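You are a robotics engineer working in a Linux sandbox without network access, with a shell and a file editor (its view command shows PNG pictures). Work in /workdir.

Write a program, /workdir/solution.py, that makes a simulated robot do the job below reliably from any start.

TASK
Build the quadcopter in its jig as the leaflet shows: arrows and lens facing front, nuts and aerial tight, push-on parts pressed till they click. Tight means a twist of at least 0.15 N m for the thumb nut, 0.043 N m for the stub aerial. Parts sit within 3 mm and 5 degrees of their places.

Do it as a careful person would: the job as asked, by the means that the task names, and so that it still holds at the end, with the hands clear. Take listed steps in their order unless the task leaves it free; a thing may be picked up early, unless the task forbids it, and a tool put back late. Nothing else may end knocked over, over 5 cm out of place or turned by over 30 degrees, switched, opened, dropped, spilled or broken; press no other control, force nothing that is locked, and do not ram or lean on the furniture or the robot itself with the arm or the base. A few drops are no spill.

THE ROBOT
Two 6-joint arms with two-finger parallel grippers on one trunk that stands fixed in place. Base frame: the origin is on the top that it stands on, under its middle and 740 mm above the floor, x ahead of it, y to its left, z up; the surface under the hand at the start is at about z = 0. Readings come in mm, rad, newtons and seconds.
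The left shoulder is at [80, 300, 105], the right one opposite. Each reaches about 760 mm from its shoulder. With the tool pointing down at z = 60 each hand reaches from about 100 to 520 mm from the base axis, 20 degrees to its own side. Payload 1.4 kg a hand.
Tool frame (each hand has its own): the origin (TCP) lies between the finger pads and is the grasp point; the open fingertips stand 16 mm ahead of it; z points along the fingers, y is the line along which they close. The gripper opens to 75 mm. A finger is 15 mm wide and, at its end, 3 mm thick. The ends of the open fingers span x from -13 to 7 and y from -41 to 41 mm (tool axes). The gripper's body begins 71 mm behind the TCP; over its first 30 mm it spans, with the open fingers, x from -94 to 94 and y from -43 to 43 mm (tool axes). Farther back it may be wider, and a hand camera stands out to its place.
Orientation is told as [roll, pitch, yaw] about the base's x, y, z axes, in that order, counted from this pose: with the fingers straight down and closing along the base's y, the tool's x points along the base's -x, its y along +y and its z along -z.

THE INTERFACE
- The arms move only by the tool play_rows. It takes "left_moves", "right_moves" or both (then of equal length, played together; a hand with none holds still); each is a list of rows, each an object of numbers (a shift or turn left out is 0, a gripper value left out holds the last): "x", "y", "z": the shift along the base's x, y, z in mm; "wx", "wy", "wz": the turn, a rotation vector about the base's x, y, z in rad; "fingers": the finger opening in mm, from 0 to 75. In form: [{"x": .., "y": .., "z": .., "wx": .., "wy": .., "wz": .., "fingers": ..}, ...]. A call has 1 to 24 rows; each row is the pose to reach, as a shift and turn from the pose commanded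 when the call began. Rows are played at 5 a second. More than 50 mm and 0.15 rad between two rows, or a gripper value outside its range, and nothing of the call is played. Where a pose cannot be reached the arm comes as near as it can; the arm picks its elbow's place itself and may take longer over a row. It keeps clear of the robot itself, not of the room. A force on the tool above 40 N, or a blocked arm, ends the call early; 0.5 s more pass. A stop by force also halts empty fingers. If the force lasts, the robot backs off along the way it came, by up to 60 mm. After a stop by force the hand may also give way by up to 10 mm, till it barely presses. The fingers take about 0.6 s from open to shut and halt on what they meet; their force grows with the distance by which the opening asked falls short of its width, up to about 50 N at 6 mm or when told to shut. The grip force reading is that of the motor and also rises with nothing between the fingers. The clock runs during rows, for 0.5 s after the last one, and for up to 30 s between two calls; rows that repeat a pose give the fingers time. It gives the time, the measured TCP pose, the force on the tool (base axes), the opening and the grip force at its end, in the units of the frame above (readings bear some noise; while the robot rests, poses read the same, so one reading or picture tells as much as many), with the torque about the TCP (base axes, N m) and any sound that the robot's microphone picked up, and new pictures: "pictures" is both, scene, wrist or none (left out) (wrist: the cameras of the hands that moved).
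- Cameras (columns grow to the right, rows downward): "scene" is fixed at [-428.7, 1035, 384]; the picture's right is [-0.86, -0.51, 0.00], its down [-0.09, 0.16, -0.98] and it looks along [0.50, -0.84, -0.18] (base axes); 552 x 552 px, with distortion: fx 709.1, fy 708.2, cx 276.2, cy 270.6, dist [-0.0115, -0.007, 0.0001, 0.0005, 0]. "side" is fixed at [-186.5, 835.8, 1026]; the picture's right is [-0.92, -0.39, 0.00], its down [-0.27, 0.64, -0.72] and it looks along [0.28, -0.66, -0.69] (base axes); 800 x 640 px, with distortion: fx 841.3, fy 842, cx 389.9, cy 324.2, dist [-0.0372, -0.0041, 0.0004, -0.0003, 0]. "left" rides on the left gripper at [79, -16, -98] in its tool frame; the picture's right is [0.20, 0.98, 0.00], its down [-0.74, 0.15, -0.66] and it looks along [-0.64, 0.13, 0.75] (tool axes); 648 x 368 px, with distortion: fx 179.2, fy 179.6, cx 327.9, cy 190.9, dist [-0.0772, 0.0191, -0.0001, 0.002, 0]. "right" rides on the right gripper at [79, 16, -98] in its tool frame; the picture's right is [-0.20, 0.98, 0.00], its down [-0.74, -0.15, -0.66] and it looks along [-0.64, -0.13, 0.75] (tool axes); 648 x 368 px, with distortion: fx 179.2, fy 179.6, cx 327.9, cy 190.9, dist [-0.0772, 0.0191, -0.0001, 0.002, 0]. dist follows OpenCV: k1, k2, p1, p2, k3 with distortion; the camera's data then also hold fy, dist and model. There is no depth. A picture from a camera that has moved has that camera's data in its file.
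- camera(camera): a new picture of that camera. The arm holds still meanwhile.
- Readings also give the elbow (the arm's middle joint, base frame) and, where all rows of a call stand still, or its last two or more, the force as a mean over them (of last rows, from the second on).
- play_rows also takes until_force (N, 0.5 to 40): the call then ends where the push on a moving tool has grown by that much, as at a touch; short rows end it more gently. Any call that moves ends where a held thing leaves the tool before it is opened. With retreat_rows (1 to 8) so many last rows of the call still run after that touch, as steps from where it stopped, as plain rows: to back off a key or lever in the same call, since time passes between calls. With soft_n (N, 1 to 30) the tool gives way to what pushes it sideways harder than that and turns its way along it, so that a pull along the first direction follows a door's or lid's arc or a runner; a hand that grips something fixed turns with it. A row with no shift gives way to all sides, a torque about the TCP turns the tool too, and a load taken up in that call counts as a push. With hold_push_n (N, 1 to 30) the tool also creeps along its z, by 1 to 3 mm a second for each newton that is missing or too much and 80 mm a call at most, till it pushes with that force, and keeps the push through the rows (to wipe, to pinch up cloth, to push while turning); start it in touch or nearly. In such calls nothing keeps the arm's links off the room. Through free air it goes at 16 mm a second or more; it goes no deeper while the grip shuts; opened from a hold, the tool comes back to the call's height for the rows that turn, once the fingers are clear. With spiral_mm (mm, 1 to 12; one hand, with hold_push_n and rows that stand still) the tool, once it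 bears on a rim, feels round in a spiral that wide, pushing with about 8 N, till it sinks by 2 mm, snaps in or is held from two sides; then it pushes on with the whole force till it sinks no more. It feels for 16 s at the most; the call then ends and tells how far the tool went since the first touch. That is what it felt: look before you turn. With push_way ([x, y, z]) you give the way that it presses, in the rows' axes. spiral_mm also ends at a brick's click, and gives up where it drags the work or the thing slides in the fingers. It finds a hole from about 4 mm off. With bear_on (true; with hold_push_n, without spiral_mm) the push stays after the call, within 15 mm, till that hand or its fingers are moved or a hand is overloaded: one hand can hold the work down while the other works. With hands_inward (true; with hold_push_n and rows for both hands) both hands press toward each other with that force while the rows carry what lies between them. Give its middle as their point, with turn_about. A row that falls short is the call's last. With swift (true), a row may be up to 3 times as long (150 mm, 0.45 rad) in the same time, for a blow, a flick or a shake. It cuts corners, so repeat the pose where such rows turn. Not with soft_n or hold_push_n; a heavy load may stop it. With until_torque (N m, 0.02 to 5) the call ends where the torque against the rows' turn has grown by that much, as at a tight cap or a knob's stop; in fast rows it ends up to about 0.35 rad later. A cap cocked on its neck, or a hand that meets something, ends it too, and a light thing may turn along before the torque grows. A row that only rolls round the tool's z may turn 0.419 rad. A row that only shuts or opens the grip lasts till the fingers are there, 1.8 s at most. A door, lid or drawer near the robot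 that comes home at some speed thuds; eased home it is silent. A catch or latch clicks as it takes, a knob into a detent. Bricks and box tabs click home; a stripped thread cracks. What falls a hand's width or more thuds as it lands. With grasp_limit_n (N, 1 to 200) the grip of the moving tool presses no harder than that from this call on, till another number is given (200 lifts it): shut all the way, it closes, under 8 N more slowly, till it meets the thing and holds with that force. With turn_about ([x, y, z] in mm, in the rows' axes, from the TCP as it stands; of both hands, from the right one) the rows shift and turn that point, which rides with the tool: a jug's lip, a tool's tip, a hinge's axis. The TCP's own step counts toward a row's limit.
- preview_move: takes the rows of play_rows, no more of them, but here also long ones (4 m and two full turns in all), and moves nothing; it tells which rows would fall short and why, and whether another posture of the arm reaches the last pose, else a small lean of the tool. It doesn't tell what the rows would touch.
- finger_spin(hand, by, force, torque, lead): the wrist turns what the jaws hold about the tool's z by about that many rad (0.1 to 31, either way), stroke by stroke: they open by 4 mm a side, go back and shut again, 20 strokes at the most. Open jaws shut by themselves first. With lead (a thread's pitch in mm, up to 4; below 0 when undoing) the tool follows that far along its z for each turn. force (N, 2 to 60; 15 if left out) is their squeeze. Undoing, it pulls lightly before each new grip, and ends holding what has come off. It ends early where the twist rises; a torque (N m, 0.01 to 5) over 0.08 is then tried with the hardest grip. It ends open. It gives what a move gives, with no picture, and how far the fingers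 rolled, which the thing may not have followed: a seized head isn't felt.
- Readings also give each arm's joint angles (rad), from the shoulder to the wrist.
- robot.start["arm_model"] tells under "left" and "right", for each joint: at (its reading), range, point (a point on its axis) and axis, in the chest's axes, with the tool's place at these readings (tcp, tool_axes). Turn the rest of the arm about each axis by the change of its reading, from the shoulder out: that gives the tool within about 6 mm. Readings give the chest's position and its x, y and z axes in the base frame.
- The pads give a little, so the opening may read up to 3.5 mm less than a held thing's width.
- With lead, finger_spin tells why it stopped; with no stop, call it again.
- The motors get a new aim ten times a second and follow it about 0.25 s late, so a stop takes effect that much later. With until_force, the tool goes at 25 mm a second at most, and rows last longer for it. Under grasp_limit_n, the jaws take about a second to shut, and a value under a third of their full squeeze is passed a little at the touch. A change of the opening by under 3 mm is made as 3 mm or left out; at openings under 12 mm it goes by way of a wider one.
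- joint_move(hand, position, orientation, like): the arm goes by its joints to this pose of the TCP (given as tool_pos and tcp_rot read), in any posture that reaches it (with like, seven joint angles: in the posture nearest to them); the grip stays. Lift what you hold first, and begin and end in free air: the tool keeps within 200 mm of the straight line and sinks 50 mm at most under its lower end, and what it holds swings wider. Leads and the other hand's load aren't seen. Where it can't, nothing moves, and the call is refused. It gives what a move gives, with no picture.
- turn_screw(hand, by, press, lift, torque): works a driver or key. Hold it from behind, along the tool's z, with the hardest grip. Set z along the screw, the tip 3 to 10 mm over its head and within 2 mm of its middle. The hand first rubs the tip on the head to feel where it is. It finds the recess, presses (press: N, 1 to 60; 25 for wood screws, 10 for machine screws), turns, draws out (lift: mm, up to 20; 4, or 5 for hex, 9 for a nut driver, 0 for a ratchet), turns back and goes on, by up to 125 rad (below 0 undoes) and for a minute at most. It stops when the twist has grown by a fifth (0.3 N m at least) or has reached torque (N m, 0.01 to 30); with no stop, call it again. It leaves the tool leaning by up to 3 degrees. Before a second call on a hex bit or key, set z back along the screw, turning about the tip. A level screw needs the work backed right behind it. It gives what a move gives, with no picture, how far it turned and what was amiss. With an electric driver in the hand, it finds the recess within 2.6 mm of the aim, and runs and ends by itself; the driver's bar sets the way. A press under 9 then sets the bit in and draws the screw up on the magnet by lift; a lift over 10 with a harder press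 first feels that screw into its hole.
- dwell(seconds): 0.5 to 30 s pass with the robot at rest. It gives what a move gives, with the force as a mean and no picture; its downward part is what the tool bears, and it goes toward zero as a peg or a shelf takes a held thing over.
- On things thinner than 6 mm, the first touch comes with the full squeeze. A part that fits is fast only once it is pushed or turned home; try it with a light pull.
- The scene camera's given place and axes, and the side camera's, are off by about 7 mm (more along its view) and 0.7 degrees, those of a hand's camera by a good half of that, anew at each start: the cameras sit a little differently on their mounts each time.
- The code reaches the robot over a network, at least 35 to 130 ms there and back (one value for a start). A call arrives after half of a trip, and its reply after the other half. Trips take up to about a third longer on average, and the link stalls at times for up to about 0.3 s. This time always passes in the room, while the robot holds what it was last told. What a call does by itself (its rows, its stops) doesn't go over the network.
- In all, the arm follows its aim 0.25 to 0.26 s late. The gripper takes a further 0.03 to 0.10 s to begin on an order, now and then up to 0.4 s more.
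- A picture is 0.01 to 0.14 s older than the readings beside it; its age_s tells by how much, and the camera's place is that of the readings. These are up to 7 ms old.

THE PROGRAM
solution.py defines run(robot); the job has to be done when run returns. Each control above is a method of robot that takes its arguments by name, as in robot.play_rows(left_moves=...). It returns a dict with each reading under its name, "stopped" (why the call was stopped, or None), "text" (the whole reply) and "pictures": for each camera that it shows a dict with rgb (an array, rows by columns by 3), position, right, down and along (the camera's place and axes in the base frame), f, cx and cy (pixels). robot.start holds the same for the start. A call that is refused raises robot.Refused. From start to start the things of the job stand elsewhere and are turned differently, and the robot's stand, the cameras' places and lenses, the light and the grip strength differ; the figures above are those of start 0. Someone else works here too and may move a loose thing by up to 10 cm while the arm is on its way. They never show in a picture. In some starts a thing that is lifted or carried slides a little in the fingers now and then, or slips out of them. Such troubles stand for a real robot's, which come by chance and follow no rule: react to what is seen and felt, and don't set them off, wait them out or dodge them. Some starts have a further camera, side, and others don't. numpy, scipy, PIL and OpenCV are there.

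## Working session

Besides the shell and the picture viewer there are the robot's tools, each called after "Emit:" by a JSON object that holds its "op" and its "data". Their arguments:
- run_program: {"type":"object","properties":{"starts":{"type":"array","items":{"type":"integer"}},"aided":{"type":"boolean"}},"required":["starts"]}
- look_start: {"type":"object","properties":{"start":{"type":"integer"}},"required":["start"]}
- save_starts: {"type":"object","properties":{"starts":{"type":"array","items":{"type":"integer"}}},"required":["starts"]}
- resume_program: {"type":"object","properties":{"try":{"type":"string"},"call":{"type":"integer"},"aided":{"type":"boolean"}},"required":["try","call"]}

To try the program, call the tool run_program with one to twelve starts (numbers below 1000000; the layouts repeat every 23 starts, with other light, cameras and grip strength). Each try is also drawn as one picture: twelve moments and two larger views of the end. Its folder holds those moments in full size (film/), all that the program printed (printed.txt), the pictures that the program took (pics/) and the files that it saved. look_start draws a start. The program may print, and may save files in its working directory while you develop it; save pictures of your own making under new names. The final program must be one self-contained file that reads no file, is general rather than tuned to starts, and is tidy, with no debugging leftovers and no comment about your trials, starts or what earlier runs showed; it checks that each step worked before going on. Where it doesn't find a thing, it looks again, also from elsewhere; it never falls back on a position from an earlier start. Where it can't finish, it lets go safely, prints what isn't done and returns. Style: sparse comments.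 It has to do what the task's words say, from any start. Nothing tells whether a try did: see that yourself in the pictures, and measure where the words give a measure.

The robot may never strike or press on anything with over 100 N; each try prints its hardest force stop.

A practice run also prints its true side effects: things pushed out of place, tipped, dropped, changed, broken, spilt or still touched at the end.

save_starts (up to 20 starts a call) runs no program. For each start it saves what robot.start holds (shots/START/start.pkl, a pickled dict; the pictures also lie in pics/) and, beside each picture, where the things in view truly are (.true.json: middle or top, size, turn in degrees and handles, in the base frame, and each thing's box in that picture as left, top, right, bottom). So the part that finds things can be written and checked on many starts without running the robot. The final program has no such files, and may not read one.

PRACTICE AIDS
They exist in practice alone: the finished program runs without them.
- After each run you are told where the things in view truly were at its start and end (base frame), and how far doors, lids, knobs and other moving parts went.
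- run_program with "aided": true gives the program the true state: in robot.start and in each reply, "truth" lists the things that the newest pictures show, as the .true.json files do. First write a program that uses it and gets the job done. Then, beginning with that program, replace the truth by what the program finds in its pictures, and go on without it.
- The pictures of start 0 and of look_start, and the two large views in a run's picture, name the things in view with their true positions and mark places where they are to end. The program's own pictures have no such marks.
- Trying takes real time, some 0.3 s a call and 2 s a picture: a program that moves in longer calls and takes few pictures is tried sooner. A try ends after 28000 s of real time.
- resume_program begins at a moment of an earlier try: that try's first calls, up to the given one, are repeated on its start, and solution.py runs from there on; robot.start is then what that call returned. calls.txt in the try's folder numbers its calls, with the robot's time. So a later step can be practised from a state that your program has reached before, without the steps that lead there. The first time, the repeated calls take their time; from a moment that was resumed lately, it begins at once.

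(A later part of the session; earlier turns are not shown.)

Emit:
{"op": "run_program", "data": {"starts": [16,17,18,19,20,21,22]}}

```text
start 16: the program ran to its end; ended at 150 s after 65 calls; force stops 0; side effects: none; picture: runs/022_start16/film.png
truly, at the start (base frame, mm): motor arm middle [184.0, 88.0, 14.0], turned 151.0 degrees; motor arm middle [380.0, 316.0, 14.0], turned -174.0 degrees; motor arm middle [212.0, 322.0, 14.0], turned 110.0 degrees; motor arm middle [445.0, 236.0, 14.0], turned 128.0 degrees; power board middle [215.0, -20.0, 10.0], turned 72.0 degrees; small battery middle [454.0, 486.0, 13.0], turned -174.0 degrees; thumb nut middle [271.0, 321.0, 10.0], turned -101.0 degrees; thumb nut middle [180.0, 427.0, 10.0], turned -90.0 degrees; thumb nut middle [385.0, 411.0, 10.0], turned -84.0 degrees; thumb nut middle [284.0, 511.0, 10.0], turned -83.0 degrees; flight controller middle [472.0, -248.0, 5.0], turned -124.0 degrees; dome cover middle [224.0, -339.0, 20.0], turned -81.0 degrees; nose camera middle [177.0, 478.0, 12.0], turned -139.0 degrees; stub aerial middle [493.0, 390.0, 7.0], turned 157.0 degrees; positioning puck middle [345.0, -222.0, 12.0], turned 100.0 degrees; teal propeller middle [472.0, -389.0, 9.0], turned -27.0 degrees
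truly, at the end (base frame, mm): motor arm middle [184.0, 88.0, 14.0], turned 151.0 degrees; motor arm middle [380.0, 316.0, 14.0], turned -174.0 degrees; motor arm middle [212.0, 322.0, 14.0], turned 110.0 degrees; motor arm middle [445.0, 236.0, 14.0], turned 128.0 degrees; power board middle [215.0, -20.0, 10.0], turned 72.0 degrees; small battery middle [454.0, 486.0, 13.0], turned -174.0 degrees; thumb nut middle [271.0, 321.0, 10.0], turned -101.0 degrees; thumb nut middle [180.0, 427.0, 10.0], turned -90.0 degrees; thumb nut middle [385.0, 411.0, 10.0], turned -84.0 degrees; thumb nut middle [284.0, 511.0, 10.0], turned -83.0 degrees; flight controller middle [472.0, -248.0, 5.0], turned -124.0 degrees; dome cover middle [224.0, -339.0, 20.0], turned -81.0 degrees; nose camera middle [177.0, 478.0, 12.0], turned -139.0 degrees; stub aerial middle [493.0, 390.0, 7.0], turned 157.0 degrees; positioning puck middle [345.0, -222.0, 12.0], turned 100.0 degrees; teal propeller middle [472.0, -389.0, 9.0], turned -27.0 degrees

start 17: the program ran to its end; ended at 153 s after 67 calls; force stops 0; side effects: none; picture: runs/022_start17/film.png
truly, at the start (base frame, mm): motor arm middle [124.0, -42.0, 14.0], turned -61.0 degrees; motor arm middle [404.0, 135.0, 14.0], turned 127.0 degrees; motor arm middle [218.0, -133.0, 14.0], turned 62.0 degrees; motor arm middle [231.0, 30.0, 14.0], turned 27.0 degrees; power board middle [305.0, -260.0, 10.0], turned -168.0 degrees; small battery middle [117.0, 148.0, 13.0], turned -129.0 degrees; thumb nut middle [372.0, 217.0, 10.0], turned -118.0 degrees; thumb nut middle [188.0, 232.0, 10.0], turned -106.0 degrees; thumb nut middle [273.0, 272.0, 10.0], turned 47.0 degrees; thumb nut middle [248.0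, 326.0, 10.0], turned -106.0 degrees; flight controller middle [573.0, -379.0, 5.0], turned 161.0 degrees; dome cover middle [271.0, -499.0, 20.0], turned -167.0 degrees; stub aerial middle [459.0, 282.0, 21.0], turned -58.0 degrees; positioning puck middle [451.0, -417.0, 12.0], turned 42.0 degrees; teal propeller middle [319.0, -398.0, 9.0], turned 51.0 degrees; orange propeller middle [448.0, -220.0, 9.0], turned 158.0 degrees
truly, at the end (base frame, mm): motor arm middle [124.0, -42.0, 14.0], turned -61.0 degrees; motor arm middle [404.0, 135.0, 14.0], turned 127.0 degrees; motor arm middle [218.0, -133.0, 14.0], turned 62.0 degrees; motor arm middle [231.0, 30.0, 14.0], turned 27.0 degrees; power board middle [305.0, -260.0, 10.0], turned -168.0 degrees; small battery middle [117.0, 148.0, 13.0], turned -129.0 degrees; thumb nut middle [372.0, 217.0, 10.0], turned -118.0 degrees; thumb nut middle [188.0, 232.0, 10.0], turned -106.0 degrees; thumb nut middle [273.0, 272.0, 10.0], turned 47.0 degrees; thumb nut middle [248.0, 326.0, 10.0], turned -106.0 degrees; flight controller middle [573.0, -379.0, 5.0], turned 161.0 degrees; dome cover middle [271.0, -499.0, 20.0], turned -167.0 degrees; nose camera middle [272.0, 125.0, 12.0], turned -31.0 degrees; stub aerial middle [459.0, 282.0, 21.0], turned -58.0 degrees; positioning puck middle [451.0, -417.0, 12.0], turned 42.0 degrees; teal propeller middle [319.0, -398.0, 9.0], turned 51.0 degrees

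start 18: the program ran to its end; ended at 147 s after 64 calls; force stops 0; side effects: none; picture: runs/022_start18/film.png
truly, at the start (base frame, mm): motor arm middle [416.0, 99.0, 14.0], turned -90.0 degrees; motor arm middle [193.0, 158.0, 14.0], turned -149.0 degrees; motor arm middle [185.0, -60.0, 14.0], turned 125.0 degrees; motor arm middle [354.0, 166.0, 14.0], turned 87.0 degrees; power board middle [652.0, -407.0, 10.0], turned -121.0 degrees; small battery middle [436.0, 230.0, 13.0], turned 121.0 degrees; thumb nut middle [279.0, 164.0, 10.0], turned -126.0 degrees; thumb nut middle [214.0, 227.0, 10.0], turned -62.0 degrees; thumb nut middle [441.0, 305.0, 10.0], turned -109.0 degrees; thumb nut middle [292.0, 308.0, 10.0], turned -113.0 degrees; flight controller middle [283.0, -425.0, 5.0], turned 176.0 degrees; dome cover middle [155.0, -398.0, 20.0], turned 43.0 degrees; nose camera middle [527.0, 324.0, 12.0], turned 79.0 degrees; stub aerial middle [297.0, 253.0, 7.0], turned -30.0 degrees; positioning puck middle [367.0, -201.0, 11.0], turned -64.0 degrees; teal propeller middle [364.0, -461.0, 9.0], turned 75.0 degrees
truly, at the end (base frame, mm): motor arm middle [416.0, 99.0, 14.0], turned -90.0 degrees; motor arm middle [193.0, 158.0, 14.0], turned -149.0 degrees; motor arm middle [185.0, -60.0, 14.0], turned 125.0 degrees; motor arm middle [354.0, 166.0, 14.0], turned 87.0 degrees; power board middle [652.0, -407.0, 10.0], turned -121.0 degrees; small battery middle [436.0, 230.0, 13.0], turned 121.0 degrees; thumb nut middle [279.0, 164.0, 10.0], turned -126.0 degrees; thumb nut middle [214.0, 227.0, 10.0], turned -62.0 degrees; thumb nut middle [441.0, 305.0, 10.0], turned -109.0 degrees; thumb nut middle [292.0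, 308.0, 10.0], turned -113.0 degrees; flight controller middle [283.0, -425.0, 5.0], turned 176.0 degrees; dome cover middle [155.0, -398.0, 20.0], turned 43.0 degrees; nose camera middle [527.0, 324.0, 12.0], turned 79.0 degrees; stub aerial middle [297.0, 253.0, 7.0], turned -30.0 degrees; positioning puck middle [367.0, -201.0, 11.0], turned -64.0 degrees; teal propeller middle [364.0, -461.0, 9.0], turned 75.0 degrees

start 19: the program ran to its end; ended at 227 s after 85 calls; force stops 0; side effects: none; picture: runs/022_start19/film.png
truly, at the start (base frame, mm): motor arm middle [270.0, 179.0, 14.0], turned -165.0 degrees; motor arm middle [401.0, 233.0, 14.0], turned 4.0 degrees; motor arm middle [165.0, 276.0, 14.0], turned -123.0 degrees; motor arm middle [123.0, 427.0, 14.0], turned 66.0 degrees; power board middle [140.0, 130.0, 10.0], turned -101.0 degrees; small battery middle [363.0, 333.0, 13.0], turned -165.0 degrees; thumb nut middle [217.0, 358.0, 10.0], turned -111.0 degrees; thumb nut middle [209.0, 420.0, 10.0], turned 31.0 degrees; thumb nut middle [256.0, 307.0, 10.0], turned -176.0 degrees; thumb nut middle [295.0, 385.0, 10.0], turned -101.0 degrees; flight controller middle [495.0, -459.0, 5.0], turned 15.0 degrees; dome cover middle [185.0, -162.0, 20.0], turned 126.0 degrees; nose camera middle [298.0, 449.0, 12.0], turned 25.0 degrees; stub aerial middle [449.0, 421.0, 21.0], turned -111.0 degrees; positioning puck middle [384.0, -308.0, 12.0], turned -81.0 degrees; teal propeller middle [196.0, -366.0, 9.0], turned 10.0 degrees
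truly, at the end (base frame, mm): motor arm middle [270.0, 179.0, 14.0], turned -165.0 degrees; motor arm middle [401.0, 233.0, 14.0], turned 4.0 degrees; motor arm middle [165.0, 276.0, 14.0], turned -123.0 degrees; motor arm middle [123.0, 427.0, 14.0], turned 66.0 degrees; power board middle [140.0, 130.0, 10.0], turned -101.0 degrees; small battery middle [363.0, 333.0, 13.0], turned -165.0 degrees; thumb nut middle [217.0, 358.0, 10.0], turned -111.0 degrees; thumb nut middle [209.0, 420.0, 10.0], turned 31.0 degrees; thumb nut middle [256.0, 307.0, 10.0], turned -176.0 degrees; thumb nut middle [295.0, 385.0, 10.0], turned -101.0 degrees; flight controller middle [495.0, -459.0, 5.0], turned 15.0 degrees; dome cover middle [185.0, -162.0, 20.0], turned 126.0 degrees; nose camera middle [298.0, 449.0, 12.0], turned 25.0 degrees; stub aerial middle [449.0, 421.0, 21.0], turned -111.0 degrees; positioning puck middle [384.0, -308.0, 12.0], turned -81.0 degrees; teal propeller middle [196.0, -366.0, 9.0], turned 10.0 degrees

start 20: the program ran to its end; ended at 169 s after 74 calls; force stops 0; side effects: none; picture: runs/022_start20/film.png
truly, at the start (base frame, mm): motor arm middle [236.0, -70.0, 14.0], turned -79.0 degrees; motor arm middle [471.0, 178.0, 14.0], turned 4.0 degrees; motor arm middle [141.0, 218.0, 14.0], turned -111.0 degrees; motor arm middle [356.0, 86.0, 14.0], turned 170.0 degrees; power board middle [100.0, -61.0, 10.0], turned -90.0 degrees; small battery middle [638.0, 203.0, 13.0], turned 12.0 degrees; thumb nut middle [321.0, 162.0, 10.0], turned -82.0 degrees; thumb nut middle [278.0, 311.0, 10.0], turned -3.0 degrees; thumb nut middle [250.0, 144.0, 10.0], turned -76.0 degrees; thumb nut middle [316.0, 238.0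, 10.0], turned 149.0 degrees; flight controller middle [313.0, -216.0, 5.0], turned -74.0 degrees; dome cover middle [245.0, -461.0, 20.0], turned -68.0 degrees; nose camera middle [253.0, 95.0, 12.0], turned -154.0 degrees; stub aerial middle [377.0, 302.0, 21.0], turned -60.0 degrees; positioning puck middle [393.0, -456.0, 12.0], turned -105.0 degrees; teal propeller middle [398.0, -258.0, 9.0], turned 93.0 degrees
truly, at the end (base frame, mm): motor arm middle [236.0, -70.0, 14.0], turned -79.0 degrees; motor arm middle [471.0, 178.0, 14.0], turned 4.0 degrees; motor arm middle [141.0, 218.0, 14.0], turned -111.0 degrees; motor arm middle [356.0, 86.0, 14.0], turned 170.0 degrees; power board middle [100.0, -61.0, 10.0], turned -90.0 degrees; small battery middle [638.0, 203.0, 13.0], turned 12.0 degrees; thumb nut middle [321.0, 162.0, 10.0], turned -82.0 degrees; thumb nut middle [278.0, 311.0, 10.0], turned -3.0 degrees; thumb nut middle [250.0, 144.0, 10.0], turned -76.0 degrees; thumb nut middle [316.0, 238.0, 10.0], turned 149.0 degrees; flight controller middle [313.0, -216.0, 5.0], turned -74.0 degrees; dome cover middle [245.0, -461.0, 20.0], turned -68.0 degrees; nose camera middle [253.0, 95.0, 12.0], turned -154.0 degrees; stub aerial middle [377.0, 302.0, 21.0], turned -60.0 degrees; positioning puck middle [393.0, -456.0, 12.0], turned -105.0 degrees; teal propeller middle [398.0, -258.0, 9.0], turned 93.0 degrees

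start 21: the program ran to its end; ended at 176 s after 75 calls; force stops 0; side effects: none; picture: runs/022_start21/film.png
truly, at the start (base frame, mm): motor arm middle [165.0, 10.0, 14.0], turned 86.0 degrees; motor arm middle [254.0, 304.0, 14.0], turned -169.0 degrees; motor arm middle [406.0, 305.0, 14.0], turned -99.0 degrees; motor arm middle [556.0, 380.0, 14.0], turned -24.0 degrees; power board middle [235.0, -196.0, 10.0], turned -56.0 degrees; small battery middle [322.0, 169.0, 13.0], turned -72.0 degrees; thumb nut middle [275.0, 247.0, 10.0], turned -92.0 degrees; thumb nut middle [211.0, 424.0, 10.0], turned -98.0 degrees; thumb nut middle [196.0, 359.0, 10.0], turned -80.0 degrees; thumb nut middle [245.0, 362.0, 10.0], turned -63.0 degrees; flight controller middle [246.0, -36.0, 5.0], turned -157.0 degrees; dome cover middle [318.0, -402.0, 20.0], turned -122.0 degrees; nose camera middle [347.0, 267.0, 12.0], turned -71.0 degrees; stub aerial middle [356.0, 425.0, 21.0], turned -104.0 degrees; positioning puck middle [348.0, -300.0, 12.0], turned -95.0 degrees; teal propeller middle [421.0, -220.0, 9.0], turned 159.0 degrees
truly, at the end (base frame, mm): motor arm middle [165.0, 10.0, 14.0], turned 86.0 degrees; motor arm middle [254.0, 304.0, 14.0], turned -169.0 degrees; motor arm middle [406.0, 305.0, 14.0], turned -99.0 degrees; motor arm middle [556.0, 380.0, 14.0], turned -24.0 degrees; power board middle [235.0, -196.0, 10.0], turned -56.0 degrees; small battery middle [322.0, 169.0, 13.0], turned -72.0 degrees; thumb nut middle [275.0, 247.0, 10.0], turned -92.0 degrees; thumb nut middle [211.0, 424.0, 10.0], turned -98.0 degrees; thumb nut middle [196.0, 359.0, 10.0], turned -80.0 degrees; thumb nut middle [245.0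, 362.0, 10.0], turned -63.0 degrees; flight controller middle [246.0, -36.0, 5.0], turned -157.0 degrees; dome cover middle [318.0, -402.0, 20.0], turned -122.0 degrees; nose camera middle [347.0, 267.0, 12.0], turned -71.0 degrees; stub aerial middle [356.0, 425.0, 21.0], turned -104.0 degrees; positioning puck middle [348.0, -300.0, 12.0], turned -95.0 degrees; teal propeller middle [421.0, -220.0, 9.0], turned 159.0 degrees

start 22: the program ran to its end; ended at 262 s after 104 calls; force stops 0; side effects: none; picture: runs/022_start22/film.png
truly, at the start (base frame, mm): motor arm middle [270.0, 77.0, 14.0], turned 69.0 degrees; motor arm middle [491.0, 218.0, 14.0], turned 139.0 degrees; motor arm middle [95.0, 59.0, 14.0], turned -2.0 degrees; motor arm middle [190.0, 205.0, 14.0], turned 75.0 degrees; power board middle [148.0, -60.0, 10.0], turned -48.0 degrees; small battery middle [371.0, 140.0, 13.0], turned 7.0 degrees; thumb nut middle [260.0, 269.0, 10.0], turned -72.0 degrees; thumb nut middle [285.0, 349.0, 10.0], turned -8.0 degrees; thumb nut middle [284.0, 201.0, 10.0], turned -83.0 degrees; thumb nut middle [337.0, 242.0, 10.0], turned -128.0 degrees; flight controller middle [170.0, -431.0, 5.0], turned -90.0 degrees; dome cover middle [268.0, -278.0, 20.0], turned -97.0 degrees; nose camera middle [430.0, 336.0, 12.0], turned -172.0 degrees; stub aerial middle [408.0, 235.0, 21.0], turned -106.0 degrees; positioning puck middle [399.0, -251.0, 12.0], turned 126.0 degrees; teal propeller middle [130.0, -474.0, 9.0], turned 7.0 degrees
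truly, at the end (base frame, mm): motor arm middle [270.0, 77.0, 14.0], turned 69.0 degrees; motor arm middle [491.0, 218.0, 14.0], turned 139.0 degrees; motor arm middle [95.0, 59.0, 14.0], turned -2.0 degrees; motor arm middle [190.0, 205.0, 14.0], turned 75.0 degrees; power board middle [148.0, -60.0, 10.0], turned -48.0 degrees; small battery middle [371.0, 140.0, 13.0], turned 7.0 degrees; thumb nut middle [260.0, 269.0, 10.0], turned -72.0 degrees; thumb nut middle [285.0, 349.0, 10.0], turned -8.0 degrees; thumb nut middle [284.0, 201.0, 10.0], turned -83.0 degrees; thumb nut middle [337.0, 242.0, 10.0], turned -128.0 degrees; dome cover middle [268.0, -278.0, 20.0], turned -97.0 degrees; nose camera middle [430.0, 336.0, 12.0], turned -172.0 degrees; stub aerial middle [408.0, 235.0, 21.0], turned -106.0 degrees; positioning puck middle [399.0, -251.0, 12.0], turned 126.0 degrees; teal propeller middle [130.0, -474.0, 9.0], turned 7.0 degrees; orange propeller middle [432.0, -364.0, 9.0], turned -165.0 degrees
```

```bash
cd /workdir; tail -n 3 runs/022*/log.txt | cut -c1-200 | grep -v '^$' | grep -vE '^(slow|then)'
```

```text
==> runs/022_start16/log.txt <==
missing [] cpu 41.456993333999996 65
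==> runs/022_start17/log.txt <==
missing [] cpu 38.075716202 67
==> runs/022_start18/log.txt <==
missing [] cpu 32.708267430999996 64
==> runs/022_start19/log.txt <==
missing [] cpu 54.970549324000004 85
==> runs/022_start20/log.txt <==
missing [] cpu 36.683009599 74
==> runs/022_start21/log.txt <==
missing [] cpu 39.052967265 75
==> runs/022_start22/log.txt <==
missing ['power board'] cpu 82.96873660199999 104
```

```bash
cd /workdir; ls; wc -l src/*.py dev/*.py; cat dev/mk.sh; cat src/a_geom.py
```

```text
__pycache__
dev
pics
runs
shots
solution.py
src
start0
    87 src/a_geom.py
   338 src/b_vision.py
   141 src/c_models.py
   167 src/d_kin.py
    83 src/e_room.py
   164 src/f_find.py
   121 src/g_hand.py
   356 src/h_cell.py
   112 src/i_plan.py
    14 src/j_goals.py
   105 src/k_build.py
    18 dev/ba.py
    33 dev/ba2.py
    31 dev/ba3.py
    39 dev/ba4.py
    86 dev/base.py
    90 dev/common.py
     5 dev/dump.py
    42 dev/e1.py
    42 dev/e2.py
    16 dev/e3.py
    27 dev/e4.py
    18 dev/e5.py
     9 dev/e6.py
    19 dev/e7.py
    13 dev/e8.py
     7 dev/e9.py
    50 dev/fing.py
    33 dev/jigdef.py
    12 dev/k1.py
    20 dev/kin0.py
    12 dev/lf.py
    32 dev/lib.py
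    15 dev/m.py
    16 dev/n.py
    42 dev/partdef.py
    13 dev/plot.py
    54 dev/refit.py
    36 dev/t.py
    22 dev/t2.py
    97 dev/tools.py
  2637 total
#!/bin/bash
cd /workdir; cat src/[a-y]_*.py dev/common.py "$@" > solution.py; python -m py_compile solution.py
"""Builds the quadcopter in its jig, guided by shape models fitted to the hand cameras' pictures."""
import collections
import contextlib
import copy
import functools
import itertools

import cv2
import numpy as np
from scipy.spatial import ConvexHull
from scipy.spatial.transform import Rotation

PI = np.pi
DEG = PI / 180
UP = np.array([0., 0., 1.])
DOWN = np.diag([-1., 1., -1.])


# ---------------------------------------------------------------- poses

def rot(v):
    return cv2.Rodrigues(np.array(v, float))[0]


def rotvec(R):
    w = np.array([R[2, 1] - R[1, 2], R[0, 2] - R[2, 0], R[1, 0] - R[0, 1]]) / 2
    angle = np.arctan2(np.sqrt(w @ w), (np.trace(R[:3, :3]) - 1) / 2)
    return w / np.sinc(angle / PI) if angle < 3 else Rotation.from_matrix(R[:3, :3]).as_rotvec()


def rx(a):
    return rot([a, 0, 0])


def ry(a):
    return rot([0, a, 0])


def rz(a):
    return rot([0, 0, a])


def pose(p=(0, 0, 0), R=None):
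    T = np.eye(4)
    T[:3, 3] = p
    if R is not None:
        T[:3, :3] = R
    return T


def inv(T):
    return pose(-T[:3, 3] @ T[:3, :3], T[:3, :3].T)


def apply(T, points):
    return np.asarray(points, float) @ T[:3, :3].T + T[:3, 3]


def nudged(T, step):
    """T shifted by step[:3] and turned about its own origin by step[3:], both in the outer axes."""
    return pose(T[:3, 3] + step[:3], rot(step[3:]) @ T[:3, :3])


def gap_between(A, B):
    """The step that takes B to A."""
    return np.r_[A[:3, 3] - B[:3, 3], rotvec(A[:3, :3] @ B[:3, :3].T)]


def shifted(T, shift):
    return pose(T[:3, 3] + shift, T[:3, :3])


def heading(T):
    return np.arctan2(T[1, 0], T[0, 0])


def wrap(a, period=2 * PI):
    return (a + period / 2) % period - period / 2


def norm(v):
    return np.linalg.norm(v, axis=-1)


def unit(v):
    return v / np.maximum(norm(v), 1e-9)[..., None]
```

```bash
cd /workdir; cat src/c_models.py src/j_goals.py
```

```text
# ---------------------------------------------------------------- the things, in mm, as they sit in the finished quadcopter

GREY, BLACK, STEEL, WHITE = (178, 175, 170), (62, 62, 64), (190, 190, 190), (205, 205, 208)
MOSS, BRASS, HOLE, COAL = (68, 84, 74), (170, 135, 60), (25, 25, 28), (52, 52, 56)
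RED, SAGE, COPPER, GREEN = (175, 52, 47), (85, 105, 97), (120, 75, 45), (55, 97, 70)
BLUE, YELLOW, SLATE = (48, 76, 135), (205, 155, 58), (88, 91, 99)
TEAL, ORANGE = (46, 135, 153), (215, 95, 42)
DECK = 30.0
CORNERS = [(1, 1), (1, -1), (-1, -1), (-1, 1)]


def rounded(x, y, z, r, colour):
    cuts = [(0, r, r), (r, 0, r), (r, r, 0), (0.42 * r,) * 3, (0.3 * r, 0.3 * r, r), (0.3 * r, r, 0.3 * r),
            (r, 0.3 * r, 0.3 * r)]
    return Solid([p for a, b, c in cuts for p in itertools.product((a - x, x - a), (b - y, y - b), (c, z - c))], colour)


def rim(x, y, wall, z, colour):
    inner = (x[0] + wall, x[1] - wall)
    return [box((x[0], inner[0]), (-y, y), z, colour), box((inner[1], x[1]), (-y, y), z, colour),
            box(inner, (-y, wall - y), z, colour), box(inner, (y - wall, y), z, colour)]


def arrow(base, tip, width, z):
    return slab([(base, -width), (base, width), (tip, 0)], (z, z + 0.2), WHITE)


def jig_solids():
    plate = (DECK - 3, DECK)
    solids = [box((-97.4, 97.4), (-97.4, 97.4), (0, 8), GREY), box((-43.7, 43.7), (-43.7, 43.7), plate, BLACK),
              arrow(6.94, -9.54, 7.72, DECK), box((-77.6, -43.7), (-15.8, 15.8), plate, BLACK),
              box((43.7, 89.6), (-32.3, 32.3), plate, BLACK), box((-11.8, 11.8), (-69.7, -43.7), plate, BLACK),
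              box((-11.8, 11.8), (43.7, 69.7), plate, BLACK), rod(4.6, (DECK, 36.4), BRASS, (0, -60)),
              rod(2.7, (36.4, 42.2), BRASS, (0, -60)), rod(2.9, (DECK, 40), STEEL, (0, 60))]
    solids += rim((-76.4, -49.5), 14.44, 3, (DECK, 35.2), YELLOW) + rim((50.7, 87.5), 31.7, 2.9, (DECK, 37.9), MOSS)
    for a, b in CORNERS:
        solids += [rod(10.75, (8, DECK), GREY, (80 * a, 80 * b)), rod(2.25, (DECK, 50.8), STEEL, (34 * a, 34 * b)),
                   rod(1.46, (DECK, 34.7), STEEL, (21 * a, 21 * b)), rod(10, (8, 12), HOLE, (34 * a, 34 * b), 0.3),
                   rod(5.4, (12, plate[0]), HOLE, (34 * a, 34 * b), 0.3)]
    return [s.moved(np.diag([0.996, 0.996, 1, 1])) for s in solids]


def finger_solids(gap):
    solids = []
    for s in (-1, 1):
        tip = [(6.2, 0.2, 15.8), (6.2, 2.8, 15.8), (-5.8, 0.2, 15.8), (-5.8, 2.8, 15.8)]
        knee = [(6.3, 0.2, -11.4), (6.3, 7.6, -11.4), (-27, 0.2, -11.4), (-27, 3, -11.4)]
        root = [(6.1, 0.2, -44.7), (6.1, 21.6, -44.7), (-43, 0.2, -27), (-63, 0.2, -42), (-63, 15, -42)]
        solids += [Solid([(x, s * (gap / 2 + y), z) for x, y, z in piece], BLACK) for piece in (tip + knee, knee + root)]
        solids.append(box((-94, 9), (s * (gap / 2 + 0.2), s * (gap / 2 + 30)), (-70, -42.5), BLACK, 0))
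    return solids + [box((-94, 12), (-50, 50), (-160, -62), BLACK, 0)]


@functools.lru_cache(64)
def gripper_model(gap):
    return Model(finger_solids(gap), 1.5)


def arm_solids():
    wires = [box((-50, -11), (y - 0.9, y + 0.9), (4.2, 5), colour, 0.2)
             for y, colour in ((1.9, (160, 135, 65)), (0, COAL), (-1.9, (140, 68, 58)))]
    return [box((-89.2, -8), (-8.1, 8.1), (0, 4.2), SAGE), rod(12.4, (0, 4.21), SAGE), rod(10, (4.2, 8.5), COPPER),
            lathe([(11.7, 8.5), (11.7, 18.6), (7.7, 20.8)], COAL), rod(1.66, (20.8, 27.8), STEEL),
            spot(2.94, 4.2, HOLE, (-65.05, 0)), spot(2.37, 4.2, HOLE, (-83.44, 0))] + wires


def board_solids():
    solids = [box((-43, 43), (-43, 43), (0, 2.5), GREEN), box((-13.5, 13.5), (-13.5, 13.5), (2.5, 13.2), (150, 150, 153)),
              arrow(-30.3, -41.9, 5.4, 2.5), box((32, 41), (-9.1, 9.1), (2.5, 4), YELLOW)]
    for s in (-1, 1):
        solids += [rod(1.66, (13.2, 18.8), BRASS, (0, 10 * s))] + [spot(3, 2.5, HOLE, (x, 34 * s)) for x in (-34, 34)]
        solids += [box((x - 3.07, x + 3.07), (29.4 * s, 37.4 * s), (2.5, 3), COAL) for x in (-12, 0, 12)]
    return solids


def controller_solids():
    return [box((-16, 16), (-16, 16), (0, 8.55), BLUE), arrow(-0.3, -12.2, 5.6, 8.55),
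            box((6.1, 13.85), (-5.9, 5.9), (8.55, 9.4), COAL)] + [spot(2.2, 8.55, HOLE, (0, y)) for y in (-10, 10)]


def propeller_solids(colour, twist):
    a = np.arange(24) * PI / 12
    outline = np.c_[21.2 * np.cos(a), 7.55 * np.sin(a), 0 * a]
    blade = Solid(np.vstack([outline, 0.7 * outline[::2] + 0.8 * UP, 0.7 * outline[::2] - 0.8 * UP]), colour)
    return [lathe([(6, 0), (6, 13), (0.8, 17)], colour)] + [
        blade.moved(pose(R=rz(turn)) @ pose((22.7, 0, 4.6), rx(twist))) for turn in (0, PI)]


class Kind:
    """A kind of part. fold counts the turns about z after which it looks the same; 0 is for round things."""

    def __init__(self, name, solids, key, fold=1, count=1, lies=False):
        self.name, self.model, self.key, self.fold, self.count = name, Model(solids, 1.5), key, fold, count
        hulls = [ConvexHull(s.points) for s in solids]
        self.middle = np.average(self.model.centres, 0, [h.volume for h in hulls])
        keyed = (self.model.colours == key).all(1)
        self.key_middle = self.model.centres[keyed].mean(0)
        self.key_area = sum(h.area / 4 for h, k in zip(hulls, keyed) if k)
        self.radius = norm(self.model.corners - self.middle).max()
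        self.skin = skin(solids, 7)
        self.rests = self.stable_poses()
        self.usual = [k for k, T in enumerate(self.rests) if k == 0 or lies and abs(T[2, 2]) < 0.5]

    def stable_poses(self):
        """The ways it can lie on a table, upright first, with its middle over the origin."""
        hull, ups = ConvexHull(self.model.corners), [UP]
        heights = -hull.equations @ np.r_[self.middle, 1]
        for k in np.argsort(heights):
            up = -hull.equations[k, :3]
            if (hull.equations @ np.r_[self.middle - up * heights[k], 1]).max() < 1e-3:
                up = up if self.fold else np.array([np.hypot(*up[:2]), 0, up[2]])
                twins = [up, up * [-1, -1, 1]] if self.fold == 2 else [up]
                if max(u @ t for u in ups for t in twins) < 0.85:
                    ups.append(up)
        poses = []
        for up in ups:
            R = rot(unit(np.cross(up, UP) + [0, 1e-7, 0]) * np.arccos(np.clip(up[2], -1, 1)))
            poses.append(pose([*(-R @ self.middle)[:2], -(self.model.corners @ R[2]).min()], R))
        return poses


JIG = Kind('jig', jig_solids(), YELLOW)
ARM = Kind('motor arm', arm_solids(), COAL, count=4)
BOARD = Kind('power board', board_solids(), GREEN)
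NUT = Kind('thumb nut', [rod(6.7, (0, 9.5), RED), rod(12.5, (9.5, 19), RED), spot(2.5, 19, HOLE), spot(2.5, 0.06, HOLE)],
           RED, 0, 4)
CONTROLLER = Kind('flight controller', controller_solids(), BLUE)
DOME = Kind('dome cover', [lathe([(27.5, 0), (27.5, 25.6), (24, 33.9), (14, 38.5), (4, 40)], YELLOW)], YELLOW, 0)
BATTERY = Kind('battery', [rounded(14.35, 28, 25.5, 2.5, SLATE), box((-14.6, 14.6), (-8.8, 8.8), (5, 25.7), YELLOW)],
               YELLOW, 2)
NOSE = Kind('nose camera', [rounded(9.9, 10.95, 24, 1.5, WHITE),
                            rod(6.75, (9.9, 16.9), COAL).moved(pose((0, 0, 15.2), ry(-PI / 2)))], WHITE)
PUCK = Kind('positioning puck', [rod(8.65, (0, 12.2), COAL), rod(6.6, (12.2, 24), COAL),
                                 lathe([(12.1, 24), (12.9, 25), (12.9, 32), (10.9, 34)], WHITE)], WHITE, 0, lies=True)
AERIAL = Kind('stub aerial', [rod(7.14, (0, 9.2), BRASS), lathe([(6.92, 9.2), (6.12, 40.5), (4.3, 42)], COAL),
                              spot(3.1, 0.05, HOLE)], COAL, 0, lies=True)
TEAL_PROP = Kind('teal propeller', propeller_solids(TEAL, 0.3), TEAL, 2, 2)
ORANGE_PROP = Kind('orange propeller', propeller_solids(ORANGE, -0.3), ORANGE, 2, 2)
KINDS = [BOARD, DOME, BATTERY, TEAL_PROP, ORANGE_PROP, CONTROLLER, NUT, PUCK, NOSE, ARM, AERIAL]


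# ---------------------------------------------------------------- the leaflet

def seat(x, y, z, turn=0.0):
    return pose((x, y, DECK + z), rz(turn))


ARM_SEATS = [seat(80 * a, 80 * b, 0, np.arctan2(b, a)) for a, b in CORNERS]
STEPS = ([(ARM, T) for T in ARM_SEATS] + [(BOARD, seat(0, 0, 5.5))]
         + [(NUT, seat(34 * a, 34 * b, 8)) for a, b in CORNERS]
         + [(CONTROLLER, seat(0, 0, 18.7)), (DOME, seat(0, 0, 8)), (BATTERY, seat(69.1, 0, 0)), (NOSE, seat(-63, 0, 0)),
            (PUCK, seat(0, 60, 0)), (AERIAL, seat(0, -60, 6.4))]
         + [(ORANGE_PROP if a == b else TEAL_PROP, T @ pose(20.8 * UP)) for (a, b), T in zip(CORNERS, ARM_SEATS)])
```

```bash
cd /workdir; cat src/g_hand.py src/k_build.py
```

```text
# ---------------------------------------------------------------- one arm

BAND = np.array([0.15, 0.27, 0.2, 0.17, 0.17, 0.15]) * DEG
ROW_KEYS = ('x', 'y', 'z', 'wx', 'wy', 'wz')


class Fault(Exception):
    """A step went wrong."""


class Hand:
    """An arm with its gripper and camera.

    q is what the joints read and aim what they were last told; friction keeps the two up to BAND apart.
    load is the part in the fingers and grip its pose in the camera's frame.
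    """

    def __init__(self, robot, side, calibration):
        self.robot, self.side, self.cal = robot, side, calibration
        self.q = self.load = self.grip = None
        self.lag, self.finger_fits, self.table_colours = 0.0, [], []
        self.read(robot.start)
        self.aim = self.q

    def read(self, reply):
        turn = Rotation.from_euler('xyz', reply[self.side + '_tcp_rot']).as_matrix() @ DOWN
        q = joints(self.side, pose(reply[self.side + '_tool_pos'], turn))
        if self.q is not None:
            self.lag = np.clip(self.lag + (q[0] - self.q[0]) / (0.08 * DEG), -1, 1)
        self.q, self.reply = q, reply
        self.gap, self.force = reply[self.side + '_finger_gap'], np.array(reply[self.side + '_force'])

    def frames(self, q=None):
        return self.cal.frames(self.side, self.q if q is None else q, self.lag)

    def tool(self, q=None):
        return self.frames(q)[..., -1, :, :] @ FLANGE

    def camera(self):
        return self.tool() @ self.cal.mount(self.side)

    def readings(self, T):
        return self.cal.readings(self.side, T, self.lag)

    def play(self, aims, fingers=None, look=False, **how):
        """Plays joint aims as rows and tells why they were stopped, if they were."""
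        for k in range(0, len(aims), 16):
            start = forward(self.side, self.aim)
            rows = [dict(zip(ROW_KEYS, gap_between(T, start).tolist())) for T in forward(self.side, aims[k:k + 16])]
            if fingers is not None:
                rows[0]['fingers'] = float(fingers)
            self.read(self.robot.play_rows(**{self.side + '_moves': rows}, pictures='wrist' if look else 'none', **how))
            stopped = self.reply['stopped'] or 'short' in self.reply['text'] and 'fell short'
            if stopped or 'hold_push_n' in how:
                self.aim = self.q
                return stopped
            self.aim = aims[k:k + 16][-1]
        return None

    def sweep(self, q, stride=40):
        """Goes straight through joint space, easing in and out."""
        lead = np.where(abs(q - self.q) > 0.3 * DEG, np.sign(q - self.q) * BAND, self.aim - self.q)
        T = forward(self.side, np.linspace(self.aim, q + lead, 21))
        moves, turns = norm(np.diff(T[:, :3, 3], axis=0)), norm(norm(np.diff(T[:, :3, :3], axis=0))) / np.sqrt(2)
        steps = np.r_[0.4, np.ones(int(20 * max(moves.max() / stride, turns.max() / 0.125))), 0.6, 0.25, 0.06]
        aims = self.aim + (steps.cumsum() / steps.sum())[:, None] * (q + lead - self.aim)
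        stopped = self.play(aims)
        if not stopped and abs(self.q - q).max() > 1.5 * DEG:
            note('slow', said(self), self.q, q)
            stopped = self.play(np.array([self.aim] * 4))
            note('then', self.q)
        miss = gap_between(forward(self.side, q), forward(self.side, self.q))
        if stopped or norm(miss[:3]) > 12 or norm(miss[3:]) > 5 * DEG:
            note('held up', said(self), self.q, q)
            self.aim = self.q
            raise Fault(f'the {self.side} arm was held up on its way')
        self.aim = self.aim + 0.4 * (self.q - q)

    def line(self, T, stride=10, **how):
        """Goes in a straight line to a true pose."""
        here = self.tool()
        step = gap_between(T, here)
        n = int(max(norm(step[:3]) / stride, norm(step[3:]) / 0.1)) + 1
        q = self.readings(np.array([nudged(here, step * k / n) for k in range(n + 1)]))
        if slack(q).min() < 0:
            raise Fault(f'the {self.side} arm cannot reach there')
        way, lead = q[-1] - q[0], self.aim - self.q
        lead = np.where(abs(way) > 0.07 * DEG, np.sign(way) * np.maximum(np.sign(way) * lead, 0.8 * BAND), lead)
        return self.play(q[1:] + np.clip(lead, -3 * BAND, 3 * BAND), **how)

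    def settle(self, T, within=0.7, tries=3):
        """Takes out what friction has left between the tool and a pose."""
        for _ in range(tries):
            miss = gap_between(T, self.tool())
            if norm(miss[:3] * [1, 1, 0.7]) < within and norm(miss[3:]) < within * DEG:
                break
            self.line(T)

    def fingers(self, gap, **how):
        self.play(np.array([self.aim] * 3), gap, **how)

    def spin(self, **how):
        self.read(self.robot.finger_spin(hand=self.side, **how))
        self.aim = self.q

    def picture(self):
        self.play(self.aim[None], look=True)
        view = View(self.reply['pictures'][self.side], self.camera())
        view.side, view.q, view.lag, view.gap = self.side, self.q, self.lag, self.gap
        return view

    def find_mount(self, view):
        """Places the camera on the gripper by where it sees the open fingers."""
        seen, fingers = copy.copy(view), Body(gripper_model(round(self.gap)), np.eye(4))
        seen.T, seen.spread, seen.riders = MOUNT[self.side], spread_of(2.6, 0.4), []
        fit([seen], [fingers], (7, 4, 2.5))
        if fingers.support > 0.55:
            self.finger_fits.append(gap_between(seen.T, MOUNT[self.side]))
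            self.cal.set_mount(self.side, np.median(self.finger_fits, 0), seen.doubt)


# ---------------------------------------------------------------- handling parts

class Handler:
    """Takes parts from the table and brings them to their places."""

    def __init__(self, cell):
        self.cell = cell

    def take(self, part, leg):
        cell, hand = self.cell, leg.hand
        part.T = leg.source
        view = cell.look_at(hand, part.middle(), 200)
        if view and not cell.review(view, part.middle()):
            raise Fault('something has been moved')
        hand.fingers(min(leg.hold.width + WIDER_TO_TAKE, 75))
        cell.travel(hand, hand.readings(shifted(part.T @ leg.grasp, HOVER * UP)))
        view = cell.look(hand)
        seen = refit(view, part, cell.standing(part), 4, 6)
        note('hover', view, seen, gap_between(seen.T, part.T), hand)
        if not seen.seems_there():
            cell.find_again([part], [view])
            raise Fault(f'the {part.kind.name} is not where it was')
        part.T = seen.T
        tool = part.T @ leg.grasp
        hand.line(shifted(tool, 6 * UP))
        hand.settle(shifted(tool, 6 * UP))
        hand.line(tool, 3, until_force=6)
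        hand.settle(tool)
        hand.fingers(0)
        view = cell.look(hand)
        seen = refit(view, part, cell.standing(part), 3, 3)
        note('closed', view, seen, gap_between(seen.T, part.T), hand, gap_between(tool, hand.tool()))
        hand.load, hand.grip, part.state = part, inv(view.T) @ seen.T, 'held'
        cell.remap()
        hand.line(shifted(hand.tool(), HOVER * UP))

    def sight(self, hand):
        """Where the held part truly is, and the correction to the hand's own reckoning."""
        cell = self.cell
        view = cell.look(hand)
        view.riders.append((hand.load.model, hand.grip))
        view.spread = spread_of(1.5, 0.3)
        scene = [Body(b.model, b.T, tracked=b is cell.jig) for b in cell.standing() if norm(b.T[:3, 3] - cell.jig.T[:3, 3]) < 200]
        fit([view], scene, (4, 2.5, 1.5))
        bias = view.T @ inv(hand.camera())
        note('jig', view, scene[0], gap_between(view.T, hand.camera()), np.sqrt(np.diag(view.doubt)) * np.repeat([1, 1 / DEG], 3))
        view.riders.pop()
        view.spread = None
        held = Part(hand.load.kind, view.T @ hand.grip)
        held.spread = spread_of((1, 0.5, 1), (0.5, 1, 0.5), (bias @ hand.tool())[:3, :3])
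        fit([view], [held] + backdrop(scene, held.T[:3, 3]), (3, 2, 1.5))
        judge(view, held)
        note('held', view, held, gap_between(held.T, view.T @ hand.grip), np.sqrt(np.diag(held.doubt)) * np.repeat([1, 1 / DEG], 3))
        hand.grip = inv(view.T) @ held.T
        return bias

    def tool_for(self, hand, T, bias=np.eye(4)):
        return inv(bias) @ T @ inv(self.cell.cal.mount(hand.side) @ hand.grip)

    def held_at(self, hand, bias):
        return bias @ hand.camera() @ hand.grip

    def let_go(self, hand, leg, T, state):
        part = hand.load
        part.T, part.rest, part.state, hand.load = T, leg.rest, state, None
        hand.fingers(min(leg.hold.width + WIDER_TO_LEAVE, 75))
        hand.line(shifted(hand.tool(), HOVER * UP))
        self.cell.remap()

    def put_down(self, leg):
        cell, hand = self.cell, leg.hand
        tool = self.tool_for(hand, leg.target)
        cell.travel(hand, hand.readings(shifted(tool, HOVER * UP)))
        hand.line(shifted(tool, 4 * UP))
        hand.settle(shifted(tool, 4 * UP))
        st = hand.line(shifted(tool, -6 * UP), 2, until_force=3)
        note('down', gap_between(hand.tool(), tool), hand, st)
        part = hand.load
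        self.let_go(hand, leg, leg.target, 'loose')
        view = cell.look(hand)
        seen = refit(view, part, cell.standing(part), 3, 5)
        note('left', view, seen, gap_between(seen.T, part.T))

    def line_up(self, hand, goal, height):
        """Brings the held part to just that high over its goal."""
        self.cell.travel(hand, hand.readings(self.tool_for(hand, shifted(goal, (height + 6) * UP))))
        bias = self.sight(hand)
        tool = self.tool_for(hand, shifted(goal, height * UP), bias)
        hand.line(tool)
        hand.settle(tool)
        bias = self.sight(hand)
        hand.settle(self.tool_for(hand, shifted(goal, height * UP), bias), 0.5, 4)
        note('lined up', gap_between(self.held_at(hand, bias), goal), (hand.aim - hand.q) / BAND)
        return bias

    def lower(self, hand, goal, bias, force=5):
        """Lowers the held part till it bears on something, and tells how far off its goal it is."""
        hand.line(self.tool_for(hand, shifted(goal, -4 * UP), bias), 2, until_force=force)
        if hand.reply['stopped'] and gap_between(self.held_at(hand, bias), goal)[2] < 4:
            hand.line(self.tool_for(hand, shifted(goal, -3 * UP), bias), 2)
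        off = gap_between(self.held_at(hand, bias), goal)
        note('lowered', off, hand, bool(hand.reply['stopped']))
        return off
```

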